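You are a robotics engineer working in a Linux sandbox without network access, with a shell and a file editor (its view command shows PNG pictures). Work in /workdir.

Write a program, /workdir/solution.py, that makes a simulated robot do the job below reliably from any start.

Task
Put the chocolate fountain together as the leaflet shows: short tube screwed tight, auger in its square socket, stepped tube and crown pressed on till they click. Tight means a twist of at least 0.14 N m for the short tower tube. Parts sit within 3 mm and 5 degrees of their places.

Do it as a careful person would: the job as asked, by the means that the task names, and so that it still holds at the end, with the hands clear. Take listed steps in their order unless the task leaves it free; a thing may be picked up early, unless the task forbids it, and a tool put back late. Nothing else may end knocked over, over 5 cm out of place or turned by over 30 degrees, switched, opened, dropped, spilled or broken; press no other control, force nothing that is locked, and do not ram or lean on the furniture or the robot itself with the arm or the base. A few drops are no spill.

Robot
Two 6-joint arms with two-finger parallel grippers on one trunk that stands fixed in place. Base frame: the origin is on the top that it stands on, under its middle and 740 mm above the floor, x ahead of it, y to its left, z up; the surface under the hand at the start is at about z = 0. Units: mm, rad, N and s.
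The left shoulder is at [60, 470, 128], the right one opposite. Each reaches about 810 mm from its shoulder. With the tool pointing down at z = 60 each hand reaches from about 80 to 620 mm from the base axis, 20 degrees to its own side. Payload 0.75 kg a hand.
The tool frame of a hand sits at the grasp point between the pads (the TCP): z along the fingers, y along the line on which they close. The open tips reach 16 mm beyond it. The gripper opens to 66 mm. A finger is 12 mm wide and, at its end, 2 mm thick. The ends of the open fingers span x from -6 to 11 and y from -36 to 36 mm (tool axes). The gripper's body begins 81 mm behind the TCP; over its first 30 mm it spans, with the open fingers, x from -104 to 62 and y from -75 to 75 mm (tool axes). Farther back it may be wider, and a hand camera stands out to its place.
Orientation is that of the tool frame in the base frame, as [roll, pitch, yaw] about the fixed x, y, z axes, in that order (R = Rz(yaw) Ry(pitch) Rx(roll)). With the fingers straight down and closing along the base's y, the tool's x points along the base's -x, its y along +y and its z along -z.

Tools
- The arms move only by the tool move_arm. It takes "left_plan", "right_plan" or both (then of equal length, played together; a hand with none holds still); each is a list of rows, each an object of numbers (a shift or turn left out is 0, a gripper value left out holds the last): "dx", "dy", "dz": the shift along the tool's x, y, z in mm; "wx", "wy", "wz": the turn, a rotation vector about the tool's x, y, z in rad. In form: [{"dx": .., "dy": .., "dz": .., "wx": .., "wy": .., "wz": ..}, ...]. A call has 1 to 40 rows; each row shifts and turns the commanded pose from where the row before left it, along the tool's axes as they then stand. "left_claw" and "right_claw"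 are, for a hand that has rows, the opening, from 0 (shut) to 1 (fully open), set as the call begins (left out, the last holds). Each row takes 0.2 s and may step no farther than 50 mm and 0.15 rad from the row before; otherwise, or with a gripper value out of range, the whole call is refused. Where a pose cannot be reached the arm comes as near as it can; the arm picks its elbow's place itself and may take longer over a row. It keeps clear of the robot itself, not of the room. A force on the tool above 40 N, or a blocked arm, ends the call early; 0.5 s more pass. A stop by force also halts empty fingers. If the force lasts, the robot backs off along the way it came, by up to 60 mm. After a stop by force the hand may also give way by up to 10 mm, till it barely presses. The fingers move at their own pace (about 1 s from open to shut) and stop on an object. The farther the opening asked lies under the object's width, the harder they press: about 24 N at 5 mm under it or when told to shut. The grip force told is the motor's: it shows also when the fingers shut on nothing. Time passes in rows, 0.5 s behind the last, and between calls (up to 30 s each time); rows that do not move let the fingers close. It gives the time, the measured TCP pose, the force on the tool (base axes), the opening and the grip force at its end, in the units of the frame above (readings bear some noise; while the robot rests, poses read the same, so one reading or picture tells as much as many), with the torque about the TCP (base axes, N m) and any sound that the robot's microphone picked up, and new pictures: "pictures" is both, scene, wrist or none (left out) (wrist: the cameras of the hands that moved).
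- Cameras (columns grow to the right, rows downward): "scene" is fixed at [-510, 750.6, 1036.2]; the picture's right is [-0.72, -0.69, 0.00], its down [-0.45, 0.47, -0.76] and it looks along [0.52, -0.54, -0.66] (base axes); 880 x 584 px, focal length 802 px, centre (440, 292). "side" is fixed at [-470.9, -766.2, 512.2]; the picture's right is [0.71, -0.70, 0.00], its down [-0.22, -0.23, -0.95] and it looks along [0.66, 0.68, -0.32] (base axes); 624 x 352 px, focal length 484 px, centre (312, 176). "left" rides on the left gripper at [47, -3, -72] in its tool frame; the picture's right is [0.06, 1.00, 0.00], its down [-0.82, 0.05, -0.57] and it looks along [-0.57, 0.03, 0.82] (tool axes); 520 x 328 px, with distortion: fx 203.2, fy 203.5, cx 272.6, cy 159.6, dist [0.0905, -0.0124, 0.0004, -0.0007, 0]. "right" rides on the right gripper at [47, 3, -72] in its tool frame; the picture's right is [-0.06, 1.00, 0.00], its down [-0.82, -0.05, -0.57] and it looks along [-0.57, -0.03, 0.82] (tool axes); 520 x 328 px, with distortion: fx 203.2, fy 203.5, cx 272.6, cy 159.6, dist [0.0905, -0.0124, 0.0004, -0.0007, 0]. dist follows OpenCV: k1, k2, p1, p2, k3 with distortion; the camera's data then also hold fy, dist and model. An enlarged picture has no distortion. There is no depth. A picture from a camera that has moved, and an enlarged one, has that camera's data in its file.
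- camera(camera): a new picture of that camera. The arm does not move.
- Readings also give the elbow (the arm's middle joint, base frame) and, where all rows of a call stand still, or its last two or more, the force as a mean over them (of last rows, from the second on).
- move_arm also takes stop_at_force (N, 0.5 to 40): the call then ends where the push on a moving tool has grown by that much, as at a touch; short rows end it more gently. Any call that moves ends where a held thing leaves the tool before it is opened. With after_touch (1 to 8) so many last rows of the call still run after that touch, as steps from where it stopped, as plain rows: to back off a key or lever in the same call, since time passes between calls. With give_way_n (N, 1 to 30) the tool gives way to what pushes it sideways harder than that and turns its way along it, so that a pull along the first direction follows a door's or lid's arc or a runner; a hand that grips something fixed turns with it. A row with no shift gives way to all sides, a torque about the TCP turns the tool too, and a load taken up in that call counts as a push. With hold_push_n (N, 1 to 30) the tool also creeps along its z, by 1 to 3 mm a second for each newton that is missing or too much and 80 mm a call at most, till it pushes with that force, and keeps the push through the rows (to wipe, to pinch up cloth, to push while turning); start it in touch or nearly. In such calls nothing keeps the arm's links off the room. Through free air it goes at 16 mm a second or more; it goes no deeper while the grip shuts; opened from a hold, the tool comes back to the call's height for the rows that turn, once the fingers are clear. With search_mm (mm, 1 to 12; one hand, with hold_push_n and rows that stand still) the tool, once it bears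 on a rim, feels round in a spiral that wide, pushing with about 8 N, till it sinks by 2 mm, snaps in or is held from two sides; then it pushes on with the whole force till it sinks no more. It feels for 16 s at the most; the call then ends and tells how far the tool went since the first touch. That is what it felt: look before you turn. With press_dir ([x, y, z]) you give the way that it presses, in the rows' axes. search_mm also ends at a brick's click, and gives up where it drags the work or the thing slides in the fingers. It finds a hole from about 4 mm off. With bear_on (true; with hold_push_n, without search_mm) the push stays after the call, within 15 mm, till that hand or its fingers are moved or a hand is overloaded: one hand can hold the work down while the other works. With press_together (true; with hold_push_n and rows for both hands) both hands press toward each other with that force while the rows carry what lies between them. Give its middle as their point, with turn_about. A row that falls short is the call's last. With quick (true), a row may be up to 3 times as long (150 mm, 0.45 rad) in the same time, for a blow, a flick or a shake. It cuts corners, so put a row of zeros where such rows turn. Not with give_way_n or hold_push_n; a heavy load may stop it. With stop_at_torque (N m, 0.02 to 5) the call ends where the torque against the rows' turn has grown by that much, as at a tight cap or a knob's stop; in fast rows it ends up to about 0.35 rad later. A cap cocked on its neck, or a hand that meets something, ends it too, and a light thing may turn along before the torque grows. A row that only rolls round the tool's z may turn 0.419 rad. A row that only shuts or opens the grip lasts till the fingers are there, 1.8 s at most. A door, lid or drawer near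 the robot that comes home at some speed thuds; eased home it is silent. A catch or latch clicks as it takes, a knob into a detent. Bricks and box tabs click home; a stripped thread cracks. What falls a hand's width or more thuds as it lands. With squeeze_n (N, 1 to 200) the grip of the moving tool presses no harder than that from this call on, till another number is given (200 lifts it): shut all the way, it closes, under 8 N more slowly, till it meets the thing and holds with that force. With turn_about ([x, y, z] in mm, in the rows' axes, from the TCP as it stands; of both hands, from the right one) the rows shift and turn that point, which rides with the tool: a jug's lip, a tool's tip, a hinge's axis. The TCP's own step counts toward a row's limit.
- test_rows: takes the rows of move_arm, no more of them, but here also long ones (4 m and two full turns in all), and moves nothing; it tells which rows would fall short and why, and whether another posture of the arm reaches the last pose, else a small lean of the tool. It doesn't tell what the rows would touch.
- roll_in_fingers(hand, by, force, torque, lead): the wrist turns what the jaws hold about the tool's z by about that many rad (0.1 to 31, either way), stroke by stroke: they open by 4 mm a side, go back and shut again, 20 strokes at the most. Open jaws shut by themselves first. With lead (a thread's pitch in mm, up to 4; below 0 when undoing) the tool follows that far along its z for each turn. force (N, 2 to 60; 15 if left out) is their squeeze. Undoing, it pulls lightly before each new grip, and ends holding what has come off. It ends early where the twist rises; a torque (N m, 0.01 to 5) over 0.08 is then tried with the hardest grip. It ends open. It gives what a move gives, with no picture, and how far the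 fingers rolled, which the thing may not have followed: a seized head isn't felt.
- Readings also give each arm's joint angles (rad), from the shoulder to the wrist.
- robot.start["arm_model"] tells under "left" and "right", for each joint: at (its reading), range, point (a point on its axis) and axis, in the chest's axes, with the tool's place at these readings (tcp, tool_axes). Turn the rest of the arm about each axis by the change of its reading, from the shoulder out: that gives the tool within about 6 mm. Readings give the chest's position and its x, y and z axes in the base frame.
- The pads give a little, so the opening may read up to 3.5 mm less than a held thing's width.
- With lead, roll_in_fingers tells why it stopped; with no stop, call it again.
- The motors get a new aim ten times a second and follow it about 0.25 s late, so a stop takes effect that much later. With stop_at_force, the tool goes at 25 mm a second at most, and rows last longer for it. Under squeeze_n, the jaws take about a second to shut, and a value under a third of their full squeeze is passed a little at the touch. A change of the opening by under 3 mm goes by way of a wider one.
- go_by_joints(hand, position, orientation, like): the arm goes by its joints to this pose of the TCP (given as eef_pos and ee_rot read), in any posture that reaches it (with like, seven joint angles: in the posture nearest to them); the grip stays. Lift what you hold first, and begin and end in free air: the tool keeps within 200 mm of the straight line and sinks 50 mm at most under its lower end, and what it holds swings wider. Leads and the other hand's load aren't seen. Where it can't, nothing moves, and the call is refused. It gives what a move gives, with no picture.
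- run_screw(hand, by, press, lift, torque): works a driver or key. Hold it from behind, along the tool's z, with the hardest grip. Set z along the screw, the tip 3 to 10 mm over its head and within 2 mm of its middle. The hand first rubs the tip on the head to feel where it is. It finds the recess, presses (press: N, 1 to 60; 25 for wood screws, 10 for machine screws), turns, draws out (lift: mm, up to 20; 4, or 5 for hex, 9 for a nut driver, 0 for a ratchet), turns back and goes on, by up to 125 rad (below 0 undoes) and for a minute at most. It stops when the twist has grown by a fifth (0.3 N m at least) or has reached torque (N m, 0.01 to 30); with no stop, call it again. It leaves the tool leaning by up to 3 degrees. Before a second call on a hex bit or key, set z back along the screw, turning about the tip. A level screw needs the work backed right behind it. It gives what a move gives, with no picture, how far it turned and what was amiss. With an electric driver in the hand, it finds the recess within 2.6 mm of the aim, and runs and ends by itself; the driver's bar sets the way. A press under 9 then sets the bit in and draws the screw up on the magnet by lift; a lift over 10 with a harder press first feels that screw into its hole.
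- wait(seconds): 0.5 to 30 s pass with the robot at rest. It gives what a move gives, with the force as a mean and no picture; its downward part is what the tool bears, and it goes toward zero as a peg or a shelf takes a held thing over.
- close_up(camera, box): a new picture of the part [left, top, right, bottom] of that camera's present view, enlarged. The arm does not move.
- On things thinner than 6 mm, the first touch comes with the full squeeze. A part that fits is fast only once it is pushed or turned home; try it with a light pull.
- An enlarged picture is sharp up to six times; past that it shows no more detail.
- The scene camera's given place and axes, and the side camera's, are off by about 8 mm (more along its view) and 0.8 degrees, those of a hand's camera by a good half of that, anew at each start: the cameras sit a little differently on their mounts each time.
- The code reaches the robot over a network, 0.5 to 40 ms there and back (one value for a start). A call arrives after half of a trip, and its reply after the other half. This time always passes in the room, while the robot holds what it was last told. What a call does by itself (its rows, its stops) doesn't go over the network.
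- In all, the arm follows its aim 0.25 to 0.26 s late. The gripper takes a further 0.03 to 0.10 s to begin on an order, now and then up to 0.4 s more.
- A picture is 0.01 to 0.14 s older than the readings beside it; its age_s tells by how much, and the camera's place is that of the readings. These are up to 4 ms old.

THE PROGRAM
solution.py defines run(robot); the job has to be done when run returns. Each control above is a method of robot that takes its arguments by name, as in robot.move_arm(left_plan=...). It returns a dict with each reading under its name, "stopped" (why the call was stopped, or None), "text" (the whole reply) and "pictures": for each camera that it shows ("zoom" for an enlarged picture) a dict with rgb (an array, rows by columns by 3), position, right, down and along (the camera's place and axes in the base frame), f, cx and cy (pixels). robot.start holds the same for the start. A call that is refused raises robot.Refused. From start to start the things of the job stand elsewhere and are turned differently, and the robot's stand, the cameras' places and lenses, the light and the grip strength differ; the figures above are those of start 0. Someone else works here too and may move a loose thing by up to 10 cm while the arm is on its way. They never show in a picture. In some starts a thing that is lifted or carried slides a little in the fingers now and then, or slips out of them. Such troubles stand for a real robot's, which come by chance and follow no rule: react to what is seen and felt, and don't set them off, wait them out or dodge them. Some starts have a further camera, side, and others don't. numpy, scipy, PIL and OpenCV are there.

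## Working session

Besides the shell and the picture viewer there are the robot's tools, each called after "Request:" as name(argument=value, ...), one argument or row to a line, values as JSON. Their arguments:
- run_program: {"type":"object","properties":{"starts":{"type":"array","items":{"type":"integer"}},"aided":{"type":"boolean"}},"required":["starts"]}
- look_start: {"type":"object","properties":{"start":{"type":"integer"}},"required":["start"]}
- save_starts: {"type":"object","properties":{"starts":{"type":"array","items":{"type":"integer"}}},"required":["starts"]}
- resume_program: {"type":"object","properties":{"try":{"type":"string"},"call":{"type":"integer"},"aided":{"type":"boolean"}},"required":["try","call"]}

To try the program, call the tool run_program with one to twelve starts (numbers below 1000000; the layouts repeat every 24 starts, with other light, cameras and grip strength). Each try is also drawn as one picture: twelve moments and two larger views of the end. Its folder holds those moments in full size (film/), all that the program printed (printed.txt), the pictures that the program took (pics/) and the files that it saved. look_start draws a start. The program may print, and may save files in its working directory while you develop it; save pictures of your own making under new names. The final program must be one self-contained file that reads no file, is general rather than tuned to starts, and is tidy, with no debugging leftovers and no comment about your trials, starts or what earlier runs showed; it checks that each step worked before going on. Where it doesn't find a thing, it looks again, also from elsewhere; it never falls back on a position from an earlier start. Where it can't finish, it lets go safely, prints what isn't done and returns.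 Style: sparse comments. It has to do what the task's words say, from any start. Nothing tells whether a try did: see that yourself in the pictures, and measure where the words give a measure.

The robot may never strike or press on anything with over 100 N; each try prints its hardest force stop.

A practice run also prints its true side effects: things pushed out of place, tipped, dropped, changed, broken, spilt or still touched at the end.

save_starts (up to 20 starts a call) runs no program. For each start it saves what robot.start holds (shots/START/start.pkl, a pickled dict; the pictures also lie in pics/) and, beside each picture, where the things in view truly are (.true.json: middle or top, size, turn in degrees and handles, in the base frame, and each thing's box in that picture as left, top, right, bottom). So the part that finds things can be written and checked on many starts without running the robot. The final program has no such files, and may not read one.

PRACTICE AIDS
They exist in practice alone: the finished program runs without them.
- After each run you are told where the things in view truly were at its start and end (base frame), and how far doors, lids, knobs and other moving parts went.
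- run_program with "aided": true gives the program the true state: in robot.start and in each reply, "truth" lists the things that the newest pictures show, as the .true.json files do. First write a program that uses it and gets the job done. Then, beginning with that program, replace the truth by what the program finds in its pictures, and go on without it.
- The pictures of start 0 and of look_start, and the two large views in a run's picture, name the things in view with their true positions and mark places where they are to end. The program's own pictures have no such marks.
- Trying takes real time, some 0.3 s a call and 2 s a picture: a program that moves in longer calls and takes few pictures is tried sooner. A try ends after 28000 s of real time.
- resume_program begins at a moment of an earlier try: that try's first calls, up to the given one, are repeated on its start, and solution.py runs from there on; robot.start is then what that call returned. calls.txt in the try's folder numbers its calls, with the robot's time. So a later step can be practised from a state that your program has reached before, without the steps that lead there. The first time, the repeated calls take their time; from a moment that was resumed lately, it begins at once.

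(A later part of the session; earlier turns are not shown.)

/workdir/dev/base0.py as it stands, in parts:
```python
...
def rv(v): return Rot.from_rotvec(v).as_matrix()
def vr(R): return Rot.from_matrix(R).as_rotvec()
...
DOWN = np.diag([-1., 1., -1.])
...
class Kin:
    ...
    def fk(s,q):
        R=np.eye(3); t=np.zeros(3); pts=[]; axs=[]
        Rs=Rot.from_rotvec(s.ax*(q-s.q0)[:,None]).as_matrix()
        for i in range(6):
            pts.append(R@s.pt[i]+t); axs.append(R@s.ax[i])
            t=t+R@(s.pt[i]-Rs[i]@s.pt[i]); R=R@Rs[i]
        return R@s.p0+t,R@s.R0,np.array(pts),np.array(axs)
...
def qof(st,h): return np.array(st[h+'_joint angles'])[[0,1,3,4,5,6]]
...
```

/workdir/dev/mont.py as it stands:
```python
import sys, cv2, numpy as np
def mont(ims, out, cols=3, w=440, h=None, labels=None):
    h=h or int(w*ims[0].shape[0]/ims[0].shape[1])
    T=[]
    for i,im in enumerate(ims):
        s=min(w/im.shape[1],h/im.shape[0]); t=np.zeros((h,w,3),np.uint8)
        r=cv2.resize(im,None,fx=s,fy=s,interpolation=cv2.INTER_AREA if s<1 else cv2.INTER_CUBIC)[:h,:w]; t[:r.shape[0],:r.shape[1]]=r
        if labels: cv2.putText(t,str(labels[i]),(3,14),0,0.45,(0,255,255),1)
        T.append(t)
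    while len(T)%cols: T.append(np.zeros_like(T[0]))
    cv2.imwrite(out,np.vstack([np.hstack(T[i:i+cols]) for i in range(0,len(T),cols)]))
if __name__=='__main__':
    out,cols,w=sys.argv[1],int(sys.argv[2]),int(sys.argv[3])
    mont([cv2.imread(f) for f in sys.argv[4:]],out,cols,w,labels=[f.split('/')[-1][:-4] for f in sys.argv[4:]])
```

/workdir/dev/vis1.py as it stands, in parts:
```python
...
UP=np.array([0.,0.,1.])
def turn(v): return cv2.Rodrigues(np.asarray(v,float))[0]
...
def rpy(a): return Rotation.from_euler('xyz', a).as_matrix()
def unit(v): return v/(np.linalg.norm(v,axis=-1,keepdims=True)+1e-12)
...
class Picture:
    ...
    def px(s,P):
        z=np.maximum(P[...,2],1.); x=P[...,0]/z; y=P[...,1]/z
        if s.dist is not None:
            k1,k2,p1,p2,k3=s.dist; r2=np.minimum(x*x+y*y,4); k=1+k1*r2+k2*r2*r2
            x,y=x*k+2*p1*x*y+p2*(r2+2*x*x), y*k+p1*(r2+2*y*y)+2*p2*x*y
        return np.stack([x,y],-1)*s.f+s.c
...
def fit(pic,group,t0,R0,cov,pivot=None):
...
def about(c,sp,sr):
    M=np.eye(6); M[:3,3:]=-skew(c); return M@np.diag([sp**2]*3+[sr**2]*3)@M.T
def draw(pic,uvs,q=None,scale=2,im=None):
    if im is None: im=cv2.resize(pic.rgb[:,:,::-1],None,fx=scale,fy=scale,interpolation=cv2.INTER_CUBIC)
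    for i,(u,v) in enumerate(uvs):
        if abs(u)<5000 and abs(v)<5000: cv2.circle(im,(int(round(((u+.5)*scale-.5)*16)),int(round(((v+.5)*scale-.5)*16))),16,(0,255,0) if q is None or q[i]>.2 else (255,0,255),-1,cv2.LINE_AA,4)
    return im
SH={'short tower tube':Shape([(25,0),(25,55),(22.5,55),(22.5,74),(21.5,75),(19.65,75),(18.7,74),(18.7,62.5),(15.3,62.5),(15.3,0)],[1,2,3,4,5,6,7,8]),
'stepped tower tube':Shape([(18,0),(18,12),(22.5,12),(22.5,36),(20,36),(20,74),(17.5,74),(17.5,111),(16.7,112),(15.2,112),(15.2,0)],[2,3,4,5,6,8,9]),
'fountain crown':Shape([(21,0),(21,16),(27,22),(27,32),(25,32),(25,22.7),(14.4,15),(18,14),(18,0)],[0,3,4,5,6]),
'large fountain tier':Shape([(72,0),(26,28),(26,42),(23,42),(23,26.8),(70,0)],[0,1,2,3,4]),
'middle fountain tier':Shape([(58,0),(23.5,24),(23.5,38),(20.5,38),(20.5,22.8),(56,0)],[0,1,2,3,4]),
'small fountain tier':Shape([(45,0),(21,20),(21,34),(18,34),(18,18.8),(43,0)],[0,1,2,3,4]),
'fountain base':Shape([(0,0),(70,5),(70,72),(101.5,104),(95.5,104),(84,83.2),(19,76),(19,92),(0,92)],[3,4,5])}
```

```bash
cd /workdir/dev; cat > cal3.py <<'EOF'
from vis1 import *
from mont import mont
for run in sys.argv[1:]:
    L=pickle.load(open(f'../runs/{run}/log.pkl','rb')); log=L['log']; res=pickle.load(open(f'/tmp/cal_{run}.pkl','rb'))
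    T={t['name']:np.r_[t['centre'][:2],0.] for t in L['start']['truth']}; ims=[]
    for r in res:
        e=log[r['i']+1]; name='fountain base' if e['tag']=='calz' else e['tag'][:-2]
        if name not in SH: continue
        pic=Picture(e['reply']['pictures']['zoom']); sh=SH[name]; c=T[name]+UP*sh.h
        f=fit(pic,[(sh,-UP*sh.h)],r['R'].T@(c-r['pos']),r['R'].T,about(np.zeros(3),4,0.02))
        r['z']=dict(name=name,c=c,t=f['t'],a=f['R'][:,2],q=f['q'].mean(),info=f['info'],R=f['R'])
        print(r['n'],name,f['x'][:3].round(1),np.degrees(f['x'][3:]).round(1),f['q'].mean().round(2),len(f['q']),np.sqrt(np.average(f['res']**2,weights=f['q'])).round(2),np.abs(pic.pos-r['pos0']).max().round(2))
        ims.append(draw(pic,pic.px(f['P']@f['R'].T+f['t']),f['q']))
    pickle.dump(res,open(f'/tmp/calz_{run}.pkl','wb'))
    mont([ims[i] for i in(0,6,12,14)],'/tmp/m.png',2,780)
EOF
export OMP_NUM_THREADS=1 OPENBLAS_NUM_THREADS=1; python3 cal3.py 004_start9 >/tmp/o9 & time python3 cal3.py 004_start0 | awk 'NR%4==0'; wait
cat > cal4.py <<'EOF'
from vis1 import *
exec(open('base0.py').read().split('LOG=[]')[0]); exec('def ori'+open('base0.py').read().split('def ori')[1].split('SH={')[0])
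from scipy.optimize import least_squares
np.set_printoptions(precision=2, suppress=True, linewidth=170)
def grav(K,q):
    p,R,pts,axs=K.fk(q); ms=[(1,(pts[1]+pts[2])/2,0.8),(2,pts[2]*.6+pts[4]*.4,0.85),(4,pts[4]*.55+p*.45,0.75)]
    return np.array([sum(np.cross(c-pts[j],[0,0,-9.81*m])@axs[j] for k,c,m in ms if k>=j)/1000 for j in range(6)])
for run in sys.argv[1:]:
  L=pickle.load(open(f'../runs/{run}/log.pkl','rb')); res=pickle.load(open(f'/tmp/calz_{run}.pkl','rb'))
  for h in('right','left'):
    K=Kin(L['start'],h); D=[r for r in res if r['h']==h and 'z' in r]
    for r in D:
        r['qq']=qof(r['state'],h); r['g']=grav(K,r['qq']); pt,Rt=np.array(r['state'][h+'_eef_pos']),rpy(r['state'][h+'_ee_rot'])
        r['pt'],r['Rt']=pt,Rt; r['fk']=K.fk(r['qq']); r['mt']=Rt.T@(r['pos0']-pt); r['mR']=Rt.T@r['R0']
        r['dir']=np.sign(r['qq']-qof(L['log'][r['i']-2]['state'],h))
    def resid(x,mode):
        out=[]
        for r in D:
            dq=x[:6]+(x[15:21]*r['g'] if mode>0 else 0)+(x[21:27]*r['dir'] if mode>1 else 0)+(x[27:33]*np.sin(r['qq'])+x[33:39]*np.cos(r['qq']) if mode>2 else 0)
            p,R,_,_=K.fk(r['qq']+dq); p=p+r['pt']-r['fk'][0]; R=R@r['fk'][1].T@r['Rt']
            cp=p+R@(r['mt']+x[6:9]*100); cR=R@r['mR']@turn(x[9:12]); z=r['z']
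            out.append(np.r_[z['t']-cR.T@(z['c']+x[12:15]*100-cp),np.degrees(np.cross(cR.T@UP,z['a']))])
        return np.array(out)
    W=np.array([[1,1,.7,2,2,2] if r['z']['name']=='fountain base' else [.7,.7,.3,.3,.3,.3] for r in D]); isb=W[:,0]==1
    for mode in range(4):
        s=least_squares(lambda x:np.r_[(resid(x,mode)*W).ravel(),x*np.r_[[10]*6,[20]*3,[50]*3,[100]*3,[30]*12,[30]*12]],np.zeros(39),loss='soft_l1'); x=s.x; e=resid(x,mode)
        print(run,h,mode,'rms',np.sqrt((e[isb]**2).mean(0)),'dq',np.degrees(x[:6]),'mount',x[6:9]*100,np.degrees(x[9:12]))
        if mode: print('      g',np.degrees(x[15:21]),'bl',np.degrees(x[21:27]),np.degrees(x[27:]) if mode>2 else '')
EOF
python3 cal4.py 004_start0 004_start9
```

```text
15 fountain base [-0.1 -0.1 -0.1] [-0.1 -0.   0.1] 0.68 277 0.15 0.0
27 fountain base [-0.4  0.1 -0.2] [-0.2  0.   0.3] 0.71 320 0.17 0.1
39 fountain base [-0.5  0.4 -2.3] [ 0.3 -1.1 -0.9] 0.64 279 0.12 0.0
51 fountain base [-0.2 -0.4 -0.2] [-0.3  0.3  0.3] 0.7 263 0.15 0.1
63 fountain base [-0.1  0.2 -0.3] [0.1 0.3 0.5] 0.75 320 0.15 0.0
75 fountain base [ -4.3   3.3 -13.9] [-0.3 -0.3 -0.4] 0.58 350 0.18 0.0
87 fountain base [-1.8 -2.3 -7.9] [-1.4  0.1 -0.6] 0.67 320 0.19 0.0
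106 middle fountain tier [ 0.3 -0.2  0.6] [ 0.1 -0.2 -0.2] 0.66 371 0.2 0.1
118 stepped tower tube [-3.   2.3 -2.8] [1.2 2.  0.4] 0.77 215 0.17 0.0
131 fountain base [-1.8  1.3 -4.2] [-0.6 -1.2 -0.5] 0.72 248 0.21 0.0
143 fountain base [-1.7  0.3 -2. ] [ 1.  -0.8 -0.7] 0.49 307 0.24 0.1
155 fountain base [-0.  -0.1 -0.3] [-0.2 -0.3 -0.3] 0.63 320 0.18 0.0
167 fountain base [ 7.7  2.9 -0.6] [0.3 0.  0.1] 0.49 374 0.21 0.0
179 fountain base [-5.3  0.9 -8.1] [-0.4  0.9  1.1] 0.68 320 0.19 0.0
191 fountain base [-0.1 -0.1 -1.9] [0.4 0.4 0.3] 0.76 320 0.17 0.1
203 fountain base [-0.9  0.8 -2.7] [-1.1 -0.1  0.4] 0.67 318 0.22 0.0
216 large fountain tier [-0.7 -0.2 -0. ] [0.2 0.5 0.1] 0.59 336 0.23 0.0
004_start0 right 0 rms [1.89 0.9  1.34 0.2  0.08 0.09] dq [-0.41  0.07 -0.12  1.23  2.3   0.52] mount [-4.73 -4.13 11.92] [-0.2  -0.13  0.11]
004_start0 right 1 rms [1.76 0.87 1.22 0.2  0.08 0.08] dq [-0.4  -0.47  1.71  1.21  1.74  0.52] mount [-4.82 -4.11 12.69] [-0.16 -0.12  0.12]
      g [ 0.    0.04 -0.35  0.03  0.78  0.  ] bl [0. 0. 0. 0. 0. 0.] 
004_start0 right 2 rms [1.56 0.84 1.27 0.2  0.08 0.07] dq [-0.39 -0.33  0.9   1.22  1.73  0.53] mount [-4.81 -3.96 12.7 ] [-0.13 -0.11  0.09]
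      g [-0.    0.04 -0.13 -0.22  0.69 -0.  ] bl [-0.07 -0.06 -0.08 -0.06  0.03 -0.13] 
004_start0 right 3 rms [0.57 0.51 0.52 0.17 0.1  0.09] dq [-1.76  1.55 -1.53  1.89  1.55  0.48] mount [-4.56 -3.32 10.74] [-0.05 -0.13  0.05]
      g [ 0.   -0.32  0.63  0.18 -0.43  0.  ] bl [-0.01 -0.01  0.02 -0.05  0.01 -0.07] [ 0.14  0.19 -0.6   0.17 -0.25 -0.1   1.54  0.25  1.37 -0.66  0.49  0.07]
004_start0 left 0 rms [1.54 1.38 1.18 0.15 0.18 0.07] dq [-0.86 -0.35  0.24  1.54  0.4  -4.57] mount [-0.09  2.35  1.01] [-0.12 -0.3  -0.19]
004_start0 left 1 rms [1.31 1.14 1.06 0.2  0.19 0.08] dq [-0.96 -0.88  2.05  1.55  0.15 -4.54] mount [0.14 2.28 1.55] [-0.1  -0.34 -0.16]
      g [-0.    0.05 -0.42  0.28  0.85  0.  ] bl [0. 0. 0. 0. 0. 0.] 
004_start0 left 2 rms [1.17 1.2  0.96 0.19 0.21 0.09] dq [-0.95 -0.74  1.62  1.58  0.16 -4.61] mount [-0.1   2.28  1.59] [-0.07 -0.34 -0.15]
      g [-0.    0.04 -0.32  0.48  0.65  0.  ] bl [-0.09 -0.06 -0.03  0.02 -0.04 -0.09] 
004_start0 left 3 rms [0.43 0.38 0.9  0.18 0.22 0.12] dq [-0.69  0.48  0.41  1.15 -0.08 -4.67] mount [0.91 1.85 0.77] [-0.08 -0.33 -0.15]
      g [ 0.   -0.15  0.12  0.22 -0.59 -0.  ] bl [-0.04  0.   -0.01 -0.03 -0.04  0.01] [-0.52 -0.33 -0.37 -0.18 -0.12 -0.16  0.88 -0.19  1.2   0.41  0.87 -0.07]
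004_start9 right 0 rms [1.53 1.19 2.   0.34 0.22 0.13] dq [-0.87  0.17 -0.53  1.94  2.87  0.32] mount [-0.72 -3.49 10.3 ] [-0.06  0.53  0.61]
004_start9 right 1 rms [1.26 1.1  1.94 0.36 0.24 0.14] dq [-0.71 -0.68  1.14  1.97  2.46  0.32] mount [-0.9  -3.4  12.02] [-0.01  0.53  0.58]
      g [-0.    0.08 -0.27  0.96  0.68  0.  ] bl [0. 0. 0. 0. 0. 0.] 
004_start9 right 2 rms [1.21 1.04 1.79 0.35 0.24 0.14] dq [-0.65 -0.41  1.08  1.92  2.46  0.49] mount [-0.97 -3.18 11.66] [-0.03  0.52  0.59]
      g [ 0.    0.05 -0.28  0.93  0.39  0.  ] bl [-0.05 -0.07 -0.07  0.06 -0.06 -0.08] 
004_start9 right 3 rms [0.48 0.62 1.38 0.3  0.22 0.12] dq [-1.34  1.59 -0.97  1.42  1.74  0.31] mount [-0.94 -3.13  8.94] [0.12 0.52 0.55]
      g [ 0.   -0.27  0.43  0.57 -0.48 -0.  ] bl [-0.03 -0.01  0.01  0.03 -0.01  0.04] [-0.75 -0.12 -0.61  0.12 -0.03 -0.25  1.08 -0.03  1.38  0.54  0.48  0.13]
004_start9 left 0 rms [1.69 1.53 2.58 0.31 0.18 0.21] dq [-1.37 -0.26  0.31  3.87  2.3   2.27] mount [-1.61  4.89  0.34] [-0.18 -0.02 -0.34]
004_start9 left 1 rms [1.58 1.45 2.57 0.28 0.17 0.2 ] dq [-1.26 -0.63  1.73  3.88  2.08  2.3 ] mount [-1.6   4.65 -0.69] [-0.14 -0.   -0.31]
      g [ 0.    0.03 -0.28 -0.23  0.05  0.  ] bl [0. 0. 0. 0. 0. 0.] 
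004_start9 left 2 rms [1.42 1.48 2.57 0.28 0.18 0.22] dq [-1.32 -0.43  1.31  3.85  2.08  2.21] mount [-1.59  4.84 -0.62] [-0.14 -0.03 -0.32]
      g [ 0.    0.02 -0.21 -0.37  0.03 -0.  ] bl [-0.07 -0.07 -0.07 -0.05 -0.04  0.15] 
004_start9 left 3 rms [1.05 0.59 2.22 0.32 0.19 0.2 ] dq [-2.26  0.47 -0.63  3.83  2.13  2.21] mount [-0.15  4.45 -1.14] [-0.16 -0.03 -0.34]
      g [-0.   -0.22  0.46 -0.58 -1.36 -0.  ] bl [-0.02  0.   -0.02 -0.03 -0.02  0.06] [ 0.09 -0.31 -0.51 -0.35 -0.25 -0.    1.22  0.3   1.41 -0.03  0.79  0.02]
real	0m16.771s
user	0m14.333s
sys	0m2.168s
```

View /tmp/m.png

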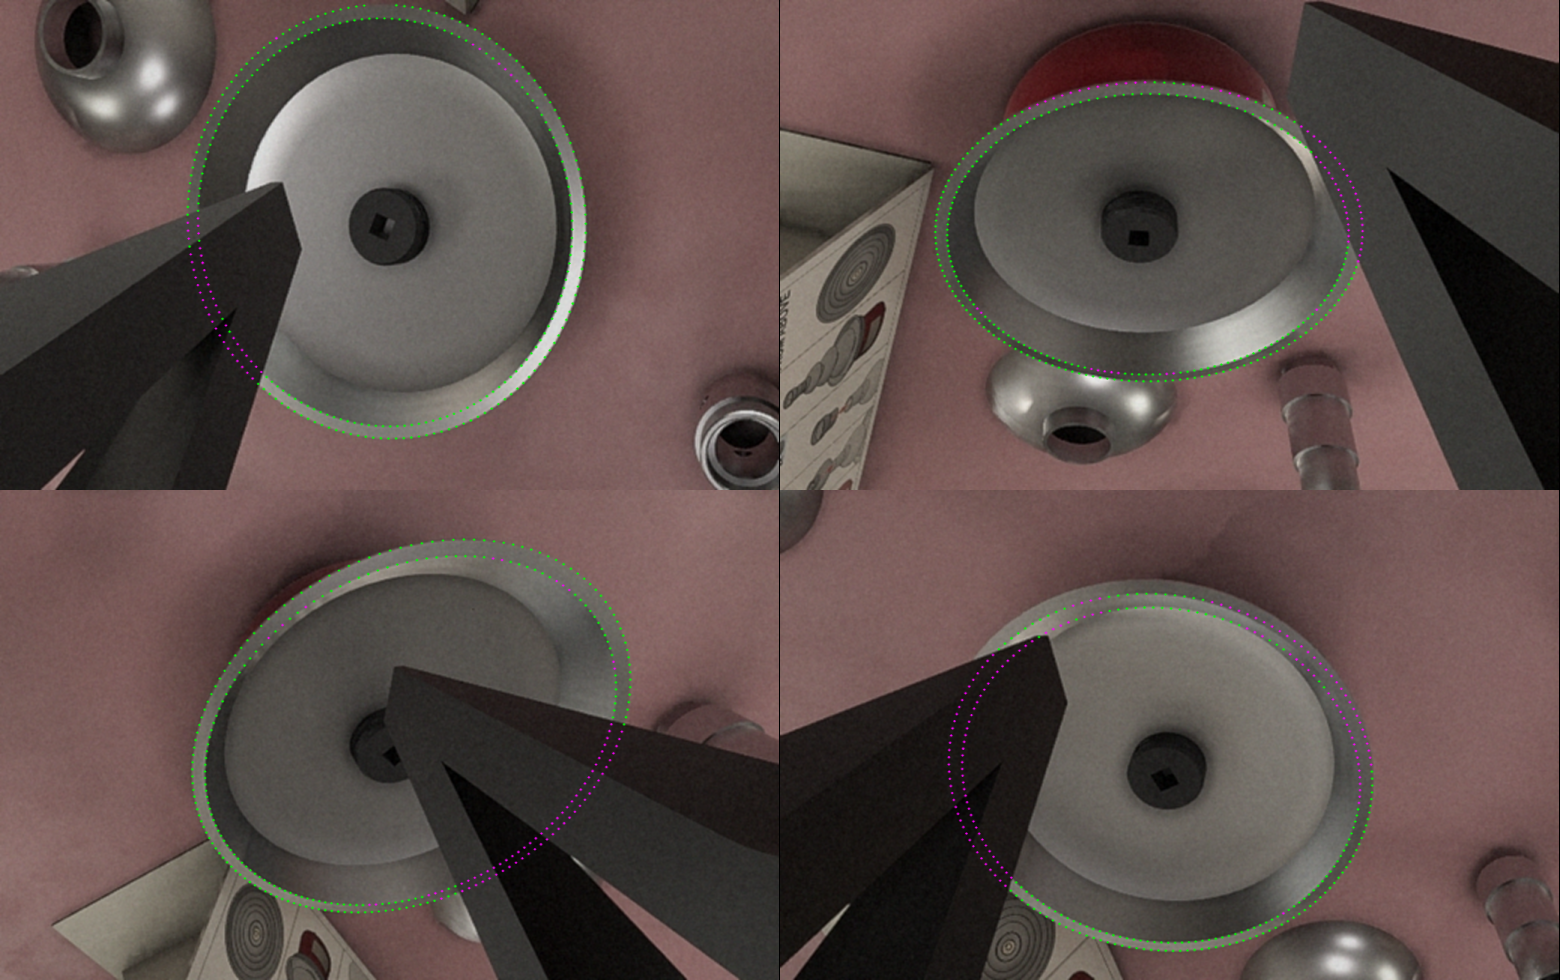

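```bash
cd /workdir/dev; sed -i 's/\[(0,0),(70,5),(70,72),(101.5,104),(95.5,104),(84,83.2),(19,76),(19,92),(0,92)\],\[3,4,5\]/[(0,0),(70,5),(70,72),(88,80),(101.5,104),(95.5,104),(84,83.2),(19,76),(19,92),(0,92)],[4,5,6]/' vis1.py
export OMP_NUM_THREADS=1 OPENBLAS_NUM_THREADS=1; (python3 cal2.py 004_start9; python3 cal3.py 004_start9) >/tmp/o9 & (python3 cal2.py 004_start0; python3 cal3.py 004_start0) >/tmp/o0; wait
cat > cal4.py <<'EOF'
from vis1 import *
exec(open('base0.py').read().split('LOG=[]')[0]); exec('def ori'+open('base0.py').read().split('def ori')[1].split('SH={')[0])
from scipy.optimize import least_squares
np.set_printoptions(precision=2, suppress=True, linewidth=170)
def grav(K,q):
    p,R,pts,axs=K.fk(q); ms=[(1,(pts[1]+pts[2])/2,0.8),(2,pts[2]*.6+pts[4]*.4,0.85),(4,pts[4]*.55+p*.45,0.75)]
    return np.array([sum(np.cross(c-pts[j],[0,0,-9.81*m])@axs[j] for k,c,m in ms if k>=j)/1000 for j in range(6)])
SZ=dict(dq=(6,.05),mp=(3,8),mr=(3,.01),bp=(3,8),br=(2,.01),g=(6,.01),bl=(6,.003),L=(2,3),sc=(6,.02),sg=(6,.01),sin=(6,.01),cos=(6,.01),f=(1,.01))
for run in sys.argv[1:]:
  L=pickle.load(open(f'../runs/{run}/log.pkl','rb')); res=pickle.load(open(f'/tmp/calz_{run}.pkl','rb'))
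  for h in('right','left'):
    K=Kin(L['start'],h); D=[r for r in res if r['h']==h and 'z' in r]
    for r in D:
        r['qq']=qof(r['state'],h); r['g']=grav(K,r['qq']); pt,Rt=np.array(r['state'][h+'_eef_pos']),rpy(r['state'][h+'_ee_rot'])
        r['pt'],r['Rt']=pt,Rt; r['fk']=K.fk(r['qq']); r['mt']=Rt.T@(r['pos0']-pt); r['mR']=Rt.T@r['R0']
        r['dir']=np.sign(r['qq']-qof(L['log'][r['i']-2]['state'],h))
    def unpack(x,keys):
        P={k:np.zeros(n) for k,(n,s) in SZ.items()}; i=0
        for k in keys: n,s=SZ[k]; P[k]=x[i:i+n]*s; i+=n
        return P
    def resid(x,keys):
        out=[]; P=unpack(x,keys)
        for r in D:
            q=r['qq']; dq=P['dq']+P['g']*r['g']+P['bl']*r['dir']+P['sc']*q+P['sg']*np.tanh(r['g']/.1)+P['sin']*np.sin(q)+P['cos']*np.cos(q)
            p,R,pts,_=K.fk(q+dq); p=p+r['pt']-r['fk'][0]+P['L'][0]*unit(pts[2]-pts[1])+P['L'][1]*unit(pts[4]-pts[2]); R=R@r['fk'][1].T@r['Rt']
            B=turn(np.r_[P['br'],0]); p=B@(p-pts[1])+pts[1]+P['bp']; R=B@R
            cp=p+R@(r['mt']+P['mp']); cR=R@r['mR']@turn(P['mr']); z=r['z']
            out.append(np.r_[z['t']*[1,1,1+P['f'][0]]-cR.T@(z['c']-cp),np.degrees(np.cross(cR.T@UP,z['a']))])
        return np.array(out)
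    W=np.array([[2,2,1,4,4,4] if r['z']['name']=='fountain base' else [1,1,.4,.5,.5,.5] for r in D]); isb=W[:,0]==2
    print(run,h)
    for extra in ([],['bp'],['bp','g'],['bp','g','bl'],['bp','g','br','L','f'],['bp','g','sc'],['bp','g','sg'],['bp','g','sin','cos']):
        keys=['dq','mp','mr']+extra
        s=least_squares(lambda x:np.r_[(resid(x,keys)*W).ravel(),x],np.zeros(sum(SZ[k][0] for k in keys)),loss='soft_l1'); x=s.x; e=resid(x,keys); P=unpack(x,keys)
        print(' ',extra,round(s.cost),'rms',np.sqrt((e[isb]**2).mean(0)),np.sqrt((e[~isb,:3]**2).mean(0)),*([f'{k}={np.degrees(P[k]) if SZ[k][1]<1 else P[k]}' for k in (keys if extra==['bp','g'] else extra[2:])]))
EOF
python3 cal4.py 004_start0 > /tmp/o0 & python3 cal4.py 004_start9 >/tmp/o9; wait; cat /tmp/o0 /tmp/o9
```

```text
004_start0 right
  [] 202 rms [2.38 1.32 1.66 0.1  0.07 0.06] [2.23 3.57 6.91]
  ['bp'] 127 rms [1.69 0.92 1.35 0.13 0.07 0.07] [1.95 1.87 7.21]
  ['bp', 'g'] 117 rms [1.34 0.74 1.32 0.14 0.08 0.06] [3.54 2.12 7.28] dq=[-0.21 -0.79  1.21  1.26  2.24  0.63] mp=[-4.39 -3.82  8.49] mr=[-0.13 -0.07 -0.  ] bp=[11.1   4.14 -6.23] g=[ 0.    0.08 -0.24 -0.2   0.13  0.  ]
  ['bp', 'g', 'bl'] 109 rms [1.16 0.69 1.29 0.15 0.08 0.06] [3.46 1.79 7.14] bl=[-0.05 -0.07 -0.09 -0.03 -0.01 -0.07]
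  ['bp', 'g', 'br', 'L', 'f'] 59 rms [0.38 0.24 0.24 0.08 0.07 0.07] [5.77 1.42 5.36] br=[-0.28 -0.01] L=[-6.27 -6.36] f=[0.18]
  ['bp', 'g', 'sc'] 62 rms [0.39 0.32 0.34 0.09 0.09 0.07] [5.09 1.39 6.34] sc=[-0.78 -0.11 -1.3   0.1  -0.66 -0.06]
  ['bp', 'g', 'sg'] 113 rms [1.36 0.75 1.29 0.15 0.08 0.06] [3.86 1.18 7.24] sg=[ 0.   -0.04  0.04  0.06 -0.28  0.  ]
  ['bp', 'g', 'sin', 'cos'] 60 rms [0.4  0.29 0.37 0.09 0.08 0.07] [4.5  1.18 6.45] sin=[-0.11 -0.03 -0.5   0.03 -0.16 -0.13] cos=[ 0.89 -0.03  1.26 -0.24  0.58  0.08]
004_start0 left
  [] 183 rms [2.09 1.54 1.69 0.11 0.27 0.08] [0.79 0.85 8.27]
  ['bp'] 137 rms [1.48 1.27 1.14 0.09 0.25 0.08] [1.29 2.55 8.84]
  ['bp', 'g'] 120 rms [1.12 1.2  0.97 0.17 0.26 0.09] [1.86 2.01 9.47] dq=[-1.06 -1.03  2.37  1.58  0.17 -4.45] mp=[ 0.2   1.96 -0.26] mr=[-0.07 -0.37 -0.09] bp=[ 0.71 -7.8  -1.22] g=[-0.    0.06 -0.47  0.16  0.75  0.  ]
  ['bp', 'g', 'bl'] 112 rms [1.07 1.25 0.86 0.16 0.26 0.09] [1.46 1.96 9.17] bl=[-0.06 -0.06 -0.03  0.01 -0.05 -0.01]
  ['bp', 'g', 'br', 'L', 'f'] 49 rms [0.24 0.19 0.55 0.09 0.2  0.06] [3.27 3.96 8.  ] br=[0.25 0.39] L=[-6.74 -6.34] f=[-0.03]
  ['bp', 'g', 'sc'] 62 rms [0.43 0.49 0.6  0.13 0.28 0.09] [2.78 3.01 8.8 ] sc=[-0.66 -0.75 -1.14 -0.33 -0.89  0.02]
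  ['bp', 'g', 'sg'] 118 rms [1.1  1.2  0.99 0.17 0.26 0.09] [1.92 1.68 9.48] sg=[-0.    0.    0.07  0.06 -0.15  0.  ]
  ['bp', 'g', 'sin', 'cos'] 60 rms [0.37 0.35 0.65 0.13 0.28 0.09] [2.77 3.27 8.64] sin=[-0.4  -0.13 -0.34 -0.18 -0.14 -0.01] cos=[ 0.59 -0.03  1.21  0.24  0.78 -0.01]
004_start9 right
  [] 184 rms [2.2  1.24 1.91 0.14 0.07 0.08] [1.69 2.81 5.35]
  ['bp'] 121 rms [1.24 1.05 1.54 0.13 0.07 0.06] [1.17 2.17 7.19]
  ['bp', 'g'] 104 rms [0.95 0.74 1.49 0.17 0.14 0.09] [2.47 2.15 7.77] dq=[-0.44 -0.9   0.7   1.98  2.87  0.49] mp=[-0.4  -2.93  6.57] mr=[0.03 0.56 0.41] bp=[13.    3.48 -7.16] g=[-0.    0.11 -0.18  0.3  -0.    0.  ]
  ['bp', 'g', 'bl'] 95 rms [0.93 0.69 1.35 0.16 0.13 0.09] [2.16 2.09 7.63] bl=[-0.03 -0.05 -0.06  0.03 -0.06 -0.04]
  ['bp', 'g', 'br', 'L', 'f'] 46 rms [0.25 0.19 0.6  0.09 0.07 0.04] [4.49 1.62 5.2 ] br=[-0.19  0.06] L=[-6.23 -6.67] f=[0.23]
  ['bp', 'g', 'sc'] 50 rms [0.3  0.34 0.66 0.11 0.08 0.06] [3.98 1.53 5.57] sc=[-0.94  0.1  -1.2  -0.02 -0.6  -0.03]
  ['bp', 'g', 'sg'] 101 rms [0.84 0.76 1.46 0.18 0.15 0.1 ] [2.82 1.53 7.19] sg=[ 0.    0.19  0.03  0.11 -0.13  0.  ]
  ['bp', 'g', 'sin', 'cos'] 50 rms [0.26 0.33 0.64 0.11 0.08 0.06] [3.72 1.44 5.92] sin=[-0.36 -0.08 -0.57  0.    0.27 -0.09] cos=[ 0.91 -0.02  1.24 -0.02  0.67  0.07]
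004_start9 left
  [] 235 rms [2.   1.63 2.25 0.16 0.11 0.07] [12.15  3.21  7.08]
  ['bp'] 182 rms [1.42 1.58 1.47 0.16 0.09 0.06] [12.79  2.51  7.8 ]
  ['bp', 'g'] 171 rms [1.23 1.47 1.28 0.14 0.08 0.05] [12.52  2.6   8.78] dq=[-1.18 -1.18  2.51  3.91  2.01  2.48] mp=[-1.73  4.38 -1.83] mr=[-0.06 -0.08 -0.18] bp=[12.81 -3.53 -0.95] g=[-0.    0.07 -0.41 -0.24  0.33  0.  ]
  ['bp', 'g', 'bl'] 162 rms [1.17 1.43 1.23 0.13 0.09 0.06] [12.59  2.51  8.4 ] bl=[-0.05 -0.08 -0.06 -0.04 -0.05  0.12]
  ['bp', 'g', 'br', 'L', 'f'] 97 rms [0.59 0.44 0.56 0.11 0.1  0.04] [11.31  2.55  7.18] br=[-0.16  0.16] L=[-7.43 -5.47] f=[0.38]
  ['bp', 'g', 'sc'] 108 rms [0.83 0.47 0.68 0.14 0.11 0.07] [11.47  2.24  7.49] sc=[-0.59 -1.04 -1.34 -0.14 -0.85 -0.  ]
  ['bp', 'g', 'sg'] 167 rms [1.22 1.48 1.24 0.15 0.08 0.09] [12.43  2.04  8.87] sg=[-0.    0.19  0.08  0.05 -0.14  0.  ]
  ['bp', 'g', 'sin', 'cos'] 108 rms [0.79 0.41 0.74 0.14 0.12 0.07] [11.37  2.25  7.32] sin=[ 0.02 -0.39 -0.55 -0.18 -0.21 -0.09] cos=[ 0.66  0.54  1.37 -0.09  0.75  0.05]
```

```bash
cd /workdir/dev; sed -i 's/(88,80),(101.5,104),(95.5,104),(84,83.2),(19,76),(19,92),(0,92)/(90,80),(104,104),(97.9,104),(86,82.7),(19.5,76),(19.5,92),(0,92)/' vis1.py
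export OMP_NUM_THREADS=1 OPENBLAS_NUM_THREADS=1; (python3 cal2.py 004_start9; python3 cal3.py 004_start9) >/tmp/o9 & (python3 cal2.py 004_start0; python3 cal3.py 004_start0) >/tmp/o0; wait
sed -i "s/for extra in .*/for extra in ([],['bp'],['bp','g'],['bp','g','bl'],['bp','g','br','L','f'],['bp','g','sc'],['bp','g','sg']):/; s/keys if extra==\['bp','g'\]/keys if extra in (['bp'],['bp','g'])/" cal4.py
python3 cal4.py 004_start0 > /tmp/o0 & python3 cal4.py 004_start9 >/tmp/o9; wait; cat /tmp/o0 /tmp/o9
```

```text
004_start0 right
  [] 43 rms [0.37 0.37 0.25 0.06 0.09 0.08] [2.16 2.99 2.23]
  ['bp'] 13 rms [0.27 0.21 0.26 0.07 0.07 0.07] [0.44 0.35 0.55] dq=[-0.35  0.09 -0.05  1.33  2.07  0.62] mp=[-3.08 -3.04  8.32] mr=[-0.06 -0.08 -0.03] bp=[ 7.39 -2.29  0.94]
  ['bp', 'g'] 12 rms [0.25 0.22 0.23 0.07 0.07 0.07] [0.42 0.34 0.56] dq=[-0.34  0.06 -0.05  1.32  2.07  0.61] mp=[-3.08 -3.06  7.73] mr=[-0.05 -0.08 -0.03] bp=[ 7.49 -2.17  0.48] g=[-0.    0.    0.01 -0.18 -0.11  0.  ]
  ['bp', 'g', 'bl'] 11 rms [0.23 0.2  0.2  0.07 0.07 0.06] [0.4  0.26 0.55] bl=[-0.01 -0.02 -0.01 -0.01 -0.01 -0.03]
  ['bp', 'g', 'br', 'L', 'f'] 10 rms [0.24 0.19 0.21 0.05 0.07 0.06] [0.4  0.33 0.48] br=[ 0.02 -0.13] L=[ 0.04 -0.02] f=[-0.08]
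  ['bp', 'g', 'sc'] 11 rms [0.23 0.2  0.22 0.06 0.08 0.06] [0.43 0.3  0.56] sc=[ 0.06  0.46 -0.01  0.17  0.06 -0.03]
  ['bp', 'g', 'sg'] 11 rms [0.23 0.22 0.22 0.07 0.07 0.06] [0.43 0.27 0.55] sg=[-0.    0.06  0.    0.01  0.05  0.  ]
004_start0 left
  [] 25 rms [0.24 0.28 0.3  0.15 0.25 0.09] [0.38 0.47 0.43]
  ['bp'] 23 rms [0.25 0.25 0.28 0.14 0.24 0.09] [0.23 0.34 0.37] dq=[-0.61 -0.11 -0.1   1.48  0.48 -4.56] mp=[ 2.61  1.37 -3.55] mr=[-0.11 -0.34 -0.1 ] bp=[0.64 0.02 1.12]
  ['bp', 'g'] 22 rms [0.25 0.23 0.27 0.14 0.24 0.08] [0.25 0.35 0.35] dq=[-0.61 -0.08 -0.08  1.49  0.48 -4.54] mp=[ 2.63  1.4  -3.14] mr=[-0.12 -0.35 -0.1 ] bp=[0.64 0.14 1.51] g=[-0.   -0.   -0.01  0.19  0.08  0.  ]
  ['bp', 'g', 'bl'] 21 rms [0.24 0.23 0.28 0.14 0.23 0.08] [0.18 0.37 0.37] bl=[ 0.01  0.01 -0.   -0.01 -0.    0.03]
  ['bp', 'g', 'br', 'L', 'f'] 13 rms [0.17 0.15 0.26 0.11 0.16 0.06] [0.41 0.22 0.17] br=[0.12 0.34] L=[0.15 0.44] f=[-0.09]
  ['bp', 'g', 'sc'] 20 rms [0.23 0.22 0.26 0.14 0.23 0.08] [0.31 0.37 0.36] sc=[ 0.07  0.27  0.1  -0.1   0.03  0.03]
  ['bp', 'g', 'sg'] 22 rms [0.25 0.22 0.27 0.14 0.24 0.08] [0.27 0.41 0.33] sg=[ 0.   -0.03 -0.01 -0.04  0.01  0.  ]
004_start9 right
  [] 39 rms [0.38 0.41 0.66 0.06 0.09 0.07] [1.68 2.43 2.71]
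  ['bp'] 13 rms [0.24 0.2  0.38 0.07 0.07 0.05] [0.77 0.27 0.56] dq=[-0.75  0.08 -0.14  1.99  2.42  0.57] mp=[ 0.92 -2.54  6.39] mr=[0.11 0.6  0.37] bp=[ 7.25 -1.97  1.01]
  ['bp', 'g'] 13 rms [0.25 0.19 0.39 0.06 0.07 0.05] [0.7  0.3  0.49] dq=[-0.73 -0.03  0.12  1.99  2.33  0.56] mp=[ 0.9  -2.51  6.4 ] mr=[0.13 0.6  0.37] bp=[ 7.51 -1.87  1.35] g=[-0.    0.01 -0.03 -0.03  0.06  0.  ]
  ['bp', 'g', 'bl'] 13 rms [0.24 0.19 0.39 0.06 0.07 0.05] [0.69 0.29 0.51] bl=[-0.   -0.   -0.   -0.   -0.   -0.01]
  ['bp', 'g', 'br', 'L', 'f'] 12 rms [0.24 0.19 0.35 0.06 0.07 0.05] [0.71 0.34 0.47] br=[ 0.02 -0.01] L=[-0.14  0.32] f=[0.08]
  ['bp', 'g', 'sc'] 12 rms [0.24 0.17 0.36 0.06 0.07 0.05] [0.58 0.33 0.5 ] sc=[ 0.15  0.28 -0.05  0.04 -0.14  0.02]
  ['bp', 'g', 'sg'] 12 rms [0.23 0.19 0.39 0.06 0.07 0.05] [0.71 0.3  0.47] sg=[ 0.   -0.    0.01  0.06  0.01  0.  ]
004_start9 left
  [] 102 rms [0.69 0.5  0.67 0.12 0.11 0.08] [12.2   3.86  3.69]
  ['bp'] 73 rms [0.74 0.41 0.37 0.13 0.09 0.06] [13.7   1.41  1.6 ] dq=[-1.16 -0.21 -0.13  3.89  2.65  2.46] mp=[ 0.85  3.69 -3.5 ] mr=[-0.12 -0.06 -0.18] bp=[10.34  3.3   1.33]
  ['bp', 'g'] 71 rms [0.73 0.4  0.41 0.1  0.08 0.06] [13.68  1.42  1.25] dq=[-1.13 -0.41  0.44  3.88  2.49  2.46] mp=[ 0.73  3.64 -3.7 ] mr=[-0.09 -0.05 -0.17] bp=[10.75  2.95  1.68] g=[ 0.    0.02 -0.09 -0.23  0.11  0.  ]
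  ['bp', 'g', 'bl'] 68 rms [0.7  0.37 0.37 0.11 0.08 0.06] [13.7   1.46  1.3 ] bl=[ 0.01 -0.01 -0.03 -0.01 -0.03  0.04]
  ['bp', 'g', 'br', 'L', 'f'] 62 rms [0.55 0.39 0.32 0.07 0.09 0.05] [13.53  1.05  0.84] br=[-0.3   0.09] L=[-1.09  1.26] f=[0.12]
  ['bp', 'g', 'sc'] 66 rms [0.71 0.33 0.38 0.09 0.07 0.07] [13.49  1.27  0.89] sc=[ 0.21 -0.15 -0.15  0.13  0.01  0.02]
  ['bp', 'g', 'sg'] 69 rms [0.7  0.39 0.4  0.11 0.08 0.07] [13.6   1.22  1.23] sg=[-0.    0.11  0.02 -0.    0.08  0.  ]
```

```bash
cd /workdir/dev; cat > fr1.py <<'EOF'
exec(open('base0.py').read())
from scipy.optimize import least_squares
for run in ('004_start0','004_start9'):
  L=pickle.load(open(f'../runs/{run}/log.pkl','rb')); st=L['start']
  for h in('right','left'):
    K=Kin(st,h); M=[e for e in L['log'] if e['name']=='move_arm' and h+'_plan' in e['args']]
    p0,R0=np.array(st[h+'_eef_pos']),rpy(st[h+'_ee_rot'])
    def errs(x):
        R1=rv(x[3:])@DOWN; p1=p0+x[:3]; E=[];T=[];D=[]; qp=qof(st,h)
        for e in M:
            pc,Rc=e['cmd'][h]; A=R1@R0.T; pc=p1+A@(pc-p0); Rc=A@Rc
            q=qof(e['state'],h); p,R,pts,axs=K.fk(q); J=np.vstack([np.cross(axs,p-pts).T,axs.T])
            E.append(np.linalg.solve(J,np.r_[pc-e['state'][h+'_eef_pos'],vr(Rc@rpy(e['state'][h+'_ee_rot']).T)]))
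            T.append(J.T@np.r_[np.array(e['state'][h+'_ft_force'])/1000,e['state'][h+'_wrist_torque']]); D.append(q-qp); qp=q
        return np.array(E),np.array(T),np.array(D)
    def res(x):
        E,T,D=errs(x); k=(E*T).sum(0)/(T*T).sum(0); return ((E-k*T)*[3,3,3,1,1,1]).ravel()*200
    x=least_squares(res,np.zeros(6),x_scale=[1,1,1,.01,.01,.01],loss='soft_l1').x; E,T,D=errs(x); k=(E*T).sum(0)/(T*T).sum(0)
    print(run,h,'cmd0-read',x[:3],'cmd rot vs DOWN',np.degrees(x[3:]),'read rot',np.degrees(vr(R0@DOWN.T)))
    print('  K',1/k,'resid mrad',1000*(E-k*T).std(0),'bias',1000*(E-k*T).mean(0))
    for sg in(1,-1): print('  dir',sg,'E',np.array([np.median(E[D[:,j]*sg>.05,j]) for j in range(6)])*1000,'sd',np.array([np.std(E[D[:,j]*sg>.05,j]) for j in range(6)])*1000,'T',np.array([np.median(T[D[:,j]*sg>.05,j]) for j in range(6)]))
EOF
python3 fr1.py
```

```text
004_start0 right cmd0-read [-0.878  0.096  1.053] cmd rot vs DOWN [-0.576  0.377  0.293] read rot [-0.723  0.686  0.325]
  K [-814.236 1279.071 -398.641  -93.691 5132.25   -24.954] resid mrad [4.457 6.074 3.652 5.236 4.272 4.211] bias [ 0.388 -4.162 -0.84   0.411 -4.282  1.41 ]
  dir 1 E [ 0.173  0.681  5.574  4.063 -0.729  8.808] sd [4.013 3.087 3.247 3.752 2.994 4.927] T [-0.102  1.363 -2.79  -0.041  2.116 -0.13 ]
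  dir -1 E [-0.898 -8.995 -9.628 -4.148 -5.421  0.555] sd [5.189 5.76  4.079 4.985 3.999 2.34 ] T [ 0.153 -0.428  3.811 -0.063 -1.409  0.138]
004_start0 left cmd0-read [-0.22   1.169 -4.989] cmd rot vs DOWN [ 0.2    0.109 -0.174] read rot [ 1.181  0.628 -0.27 ]
  K [-297.436  619.183 -334.583 -150.28   905.413  -69.031] resid mrad [4.892 8.032 6.341 5.597 5.606 6.148] bias [-0.115 -4.761 -5.192 -0.843 -5.172  2.114]
  dir 1 E [ 0.758  2.814  2.459  3.824 -0.439  3.145] sd [2.303 4.477 6.043 4.392 5.932 7.364] T [-0.147  0.728 -2.703  0.161  1.409 -0.093]
  dir -1 E [ -2.398  -6.848 -15.465  -1.583  -8.567   1.137] sd [6.326 7.424 6.356 7.293 3.888 5.994] T [ 0.44  -0.522  3.245 -0.072 -1.123  0.122]
004_start9 right cmd0-read [0.208 0.452 0.574] cmd rot vs DOWN [-0.569  0.498  0.331] read rot [-0.723  0.801  0.211]
  K [-249.954  565.675 -387.34  -134.186 7407.893  -36.973] resid mrad [5.107 6.956 4.081 5.87  3.699 4.982] bias [-0.52  -3.593 -1.596  2.439 -4.189 -2.999]
  dir 1 E [ 1.616  3.501  4.321  7.521 -2.44   2.697] sd [2.985 2.605 2.863 3.905 3.139 4.871] T [-0.196  1.024 -2.639 -0.165  1.036 -0.131]
  dir -1 E [-3.637 -6.179 -9.246  0.669 -5.292 -4.938] sd [6.043 6.217 3.742 7.031 3.49  4.012] T [ 0.243 -0.27   3.085 -0.041 -0.921  0.115]
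004_start9 left cmd0-read [-0.796 -1.08   3.752] cmd rot vs DOWN [0.452 0.21  0.079] read rot [-0.034  1.089  0.034]
  K [-137.719  375.311 -388.696 -147.253 1165.251  -30.157] resid mrad [5.794 7.404 4.362 5.901 5.176 5.99 ] bias [ 1.306 -5.121 -2.421 -0.938 -6.286  4.193]
  dir 1 E [ 1.707  2.015  3.353 -1.363 -3.247  6.404] sd [4.076 4.014 4.471 5.552 3.009 6.725] T [-0.202  0.689 -2.669 -0.277  1.241 -0.159]
  dir -1 E [-3.885 -9.989 -9.933  2.733 -9.367  0.509] sd [8.637 7.67  4.255 8.86  3.998 9.942] T [ 0.31  -0.318  2.995 -0.117 -1.405  0.157]
```

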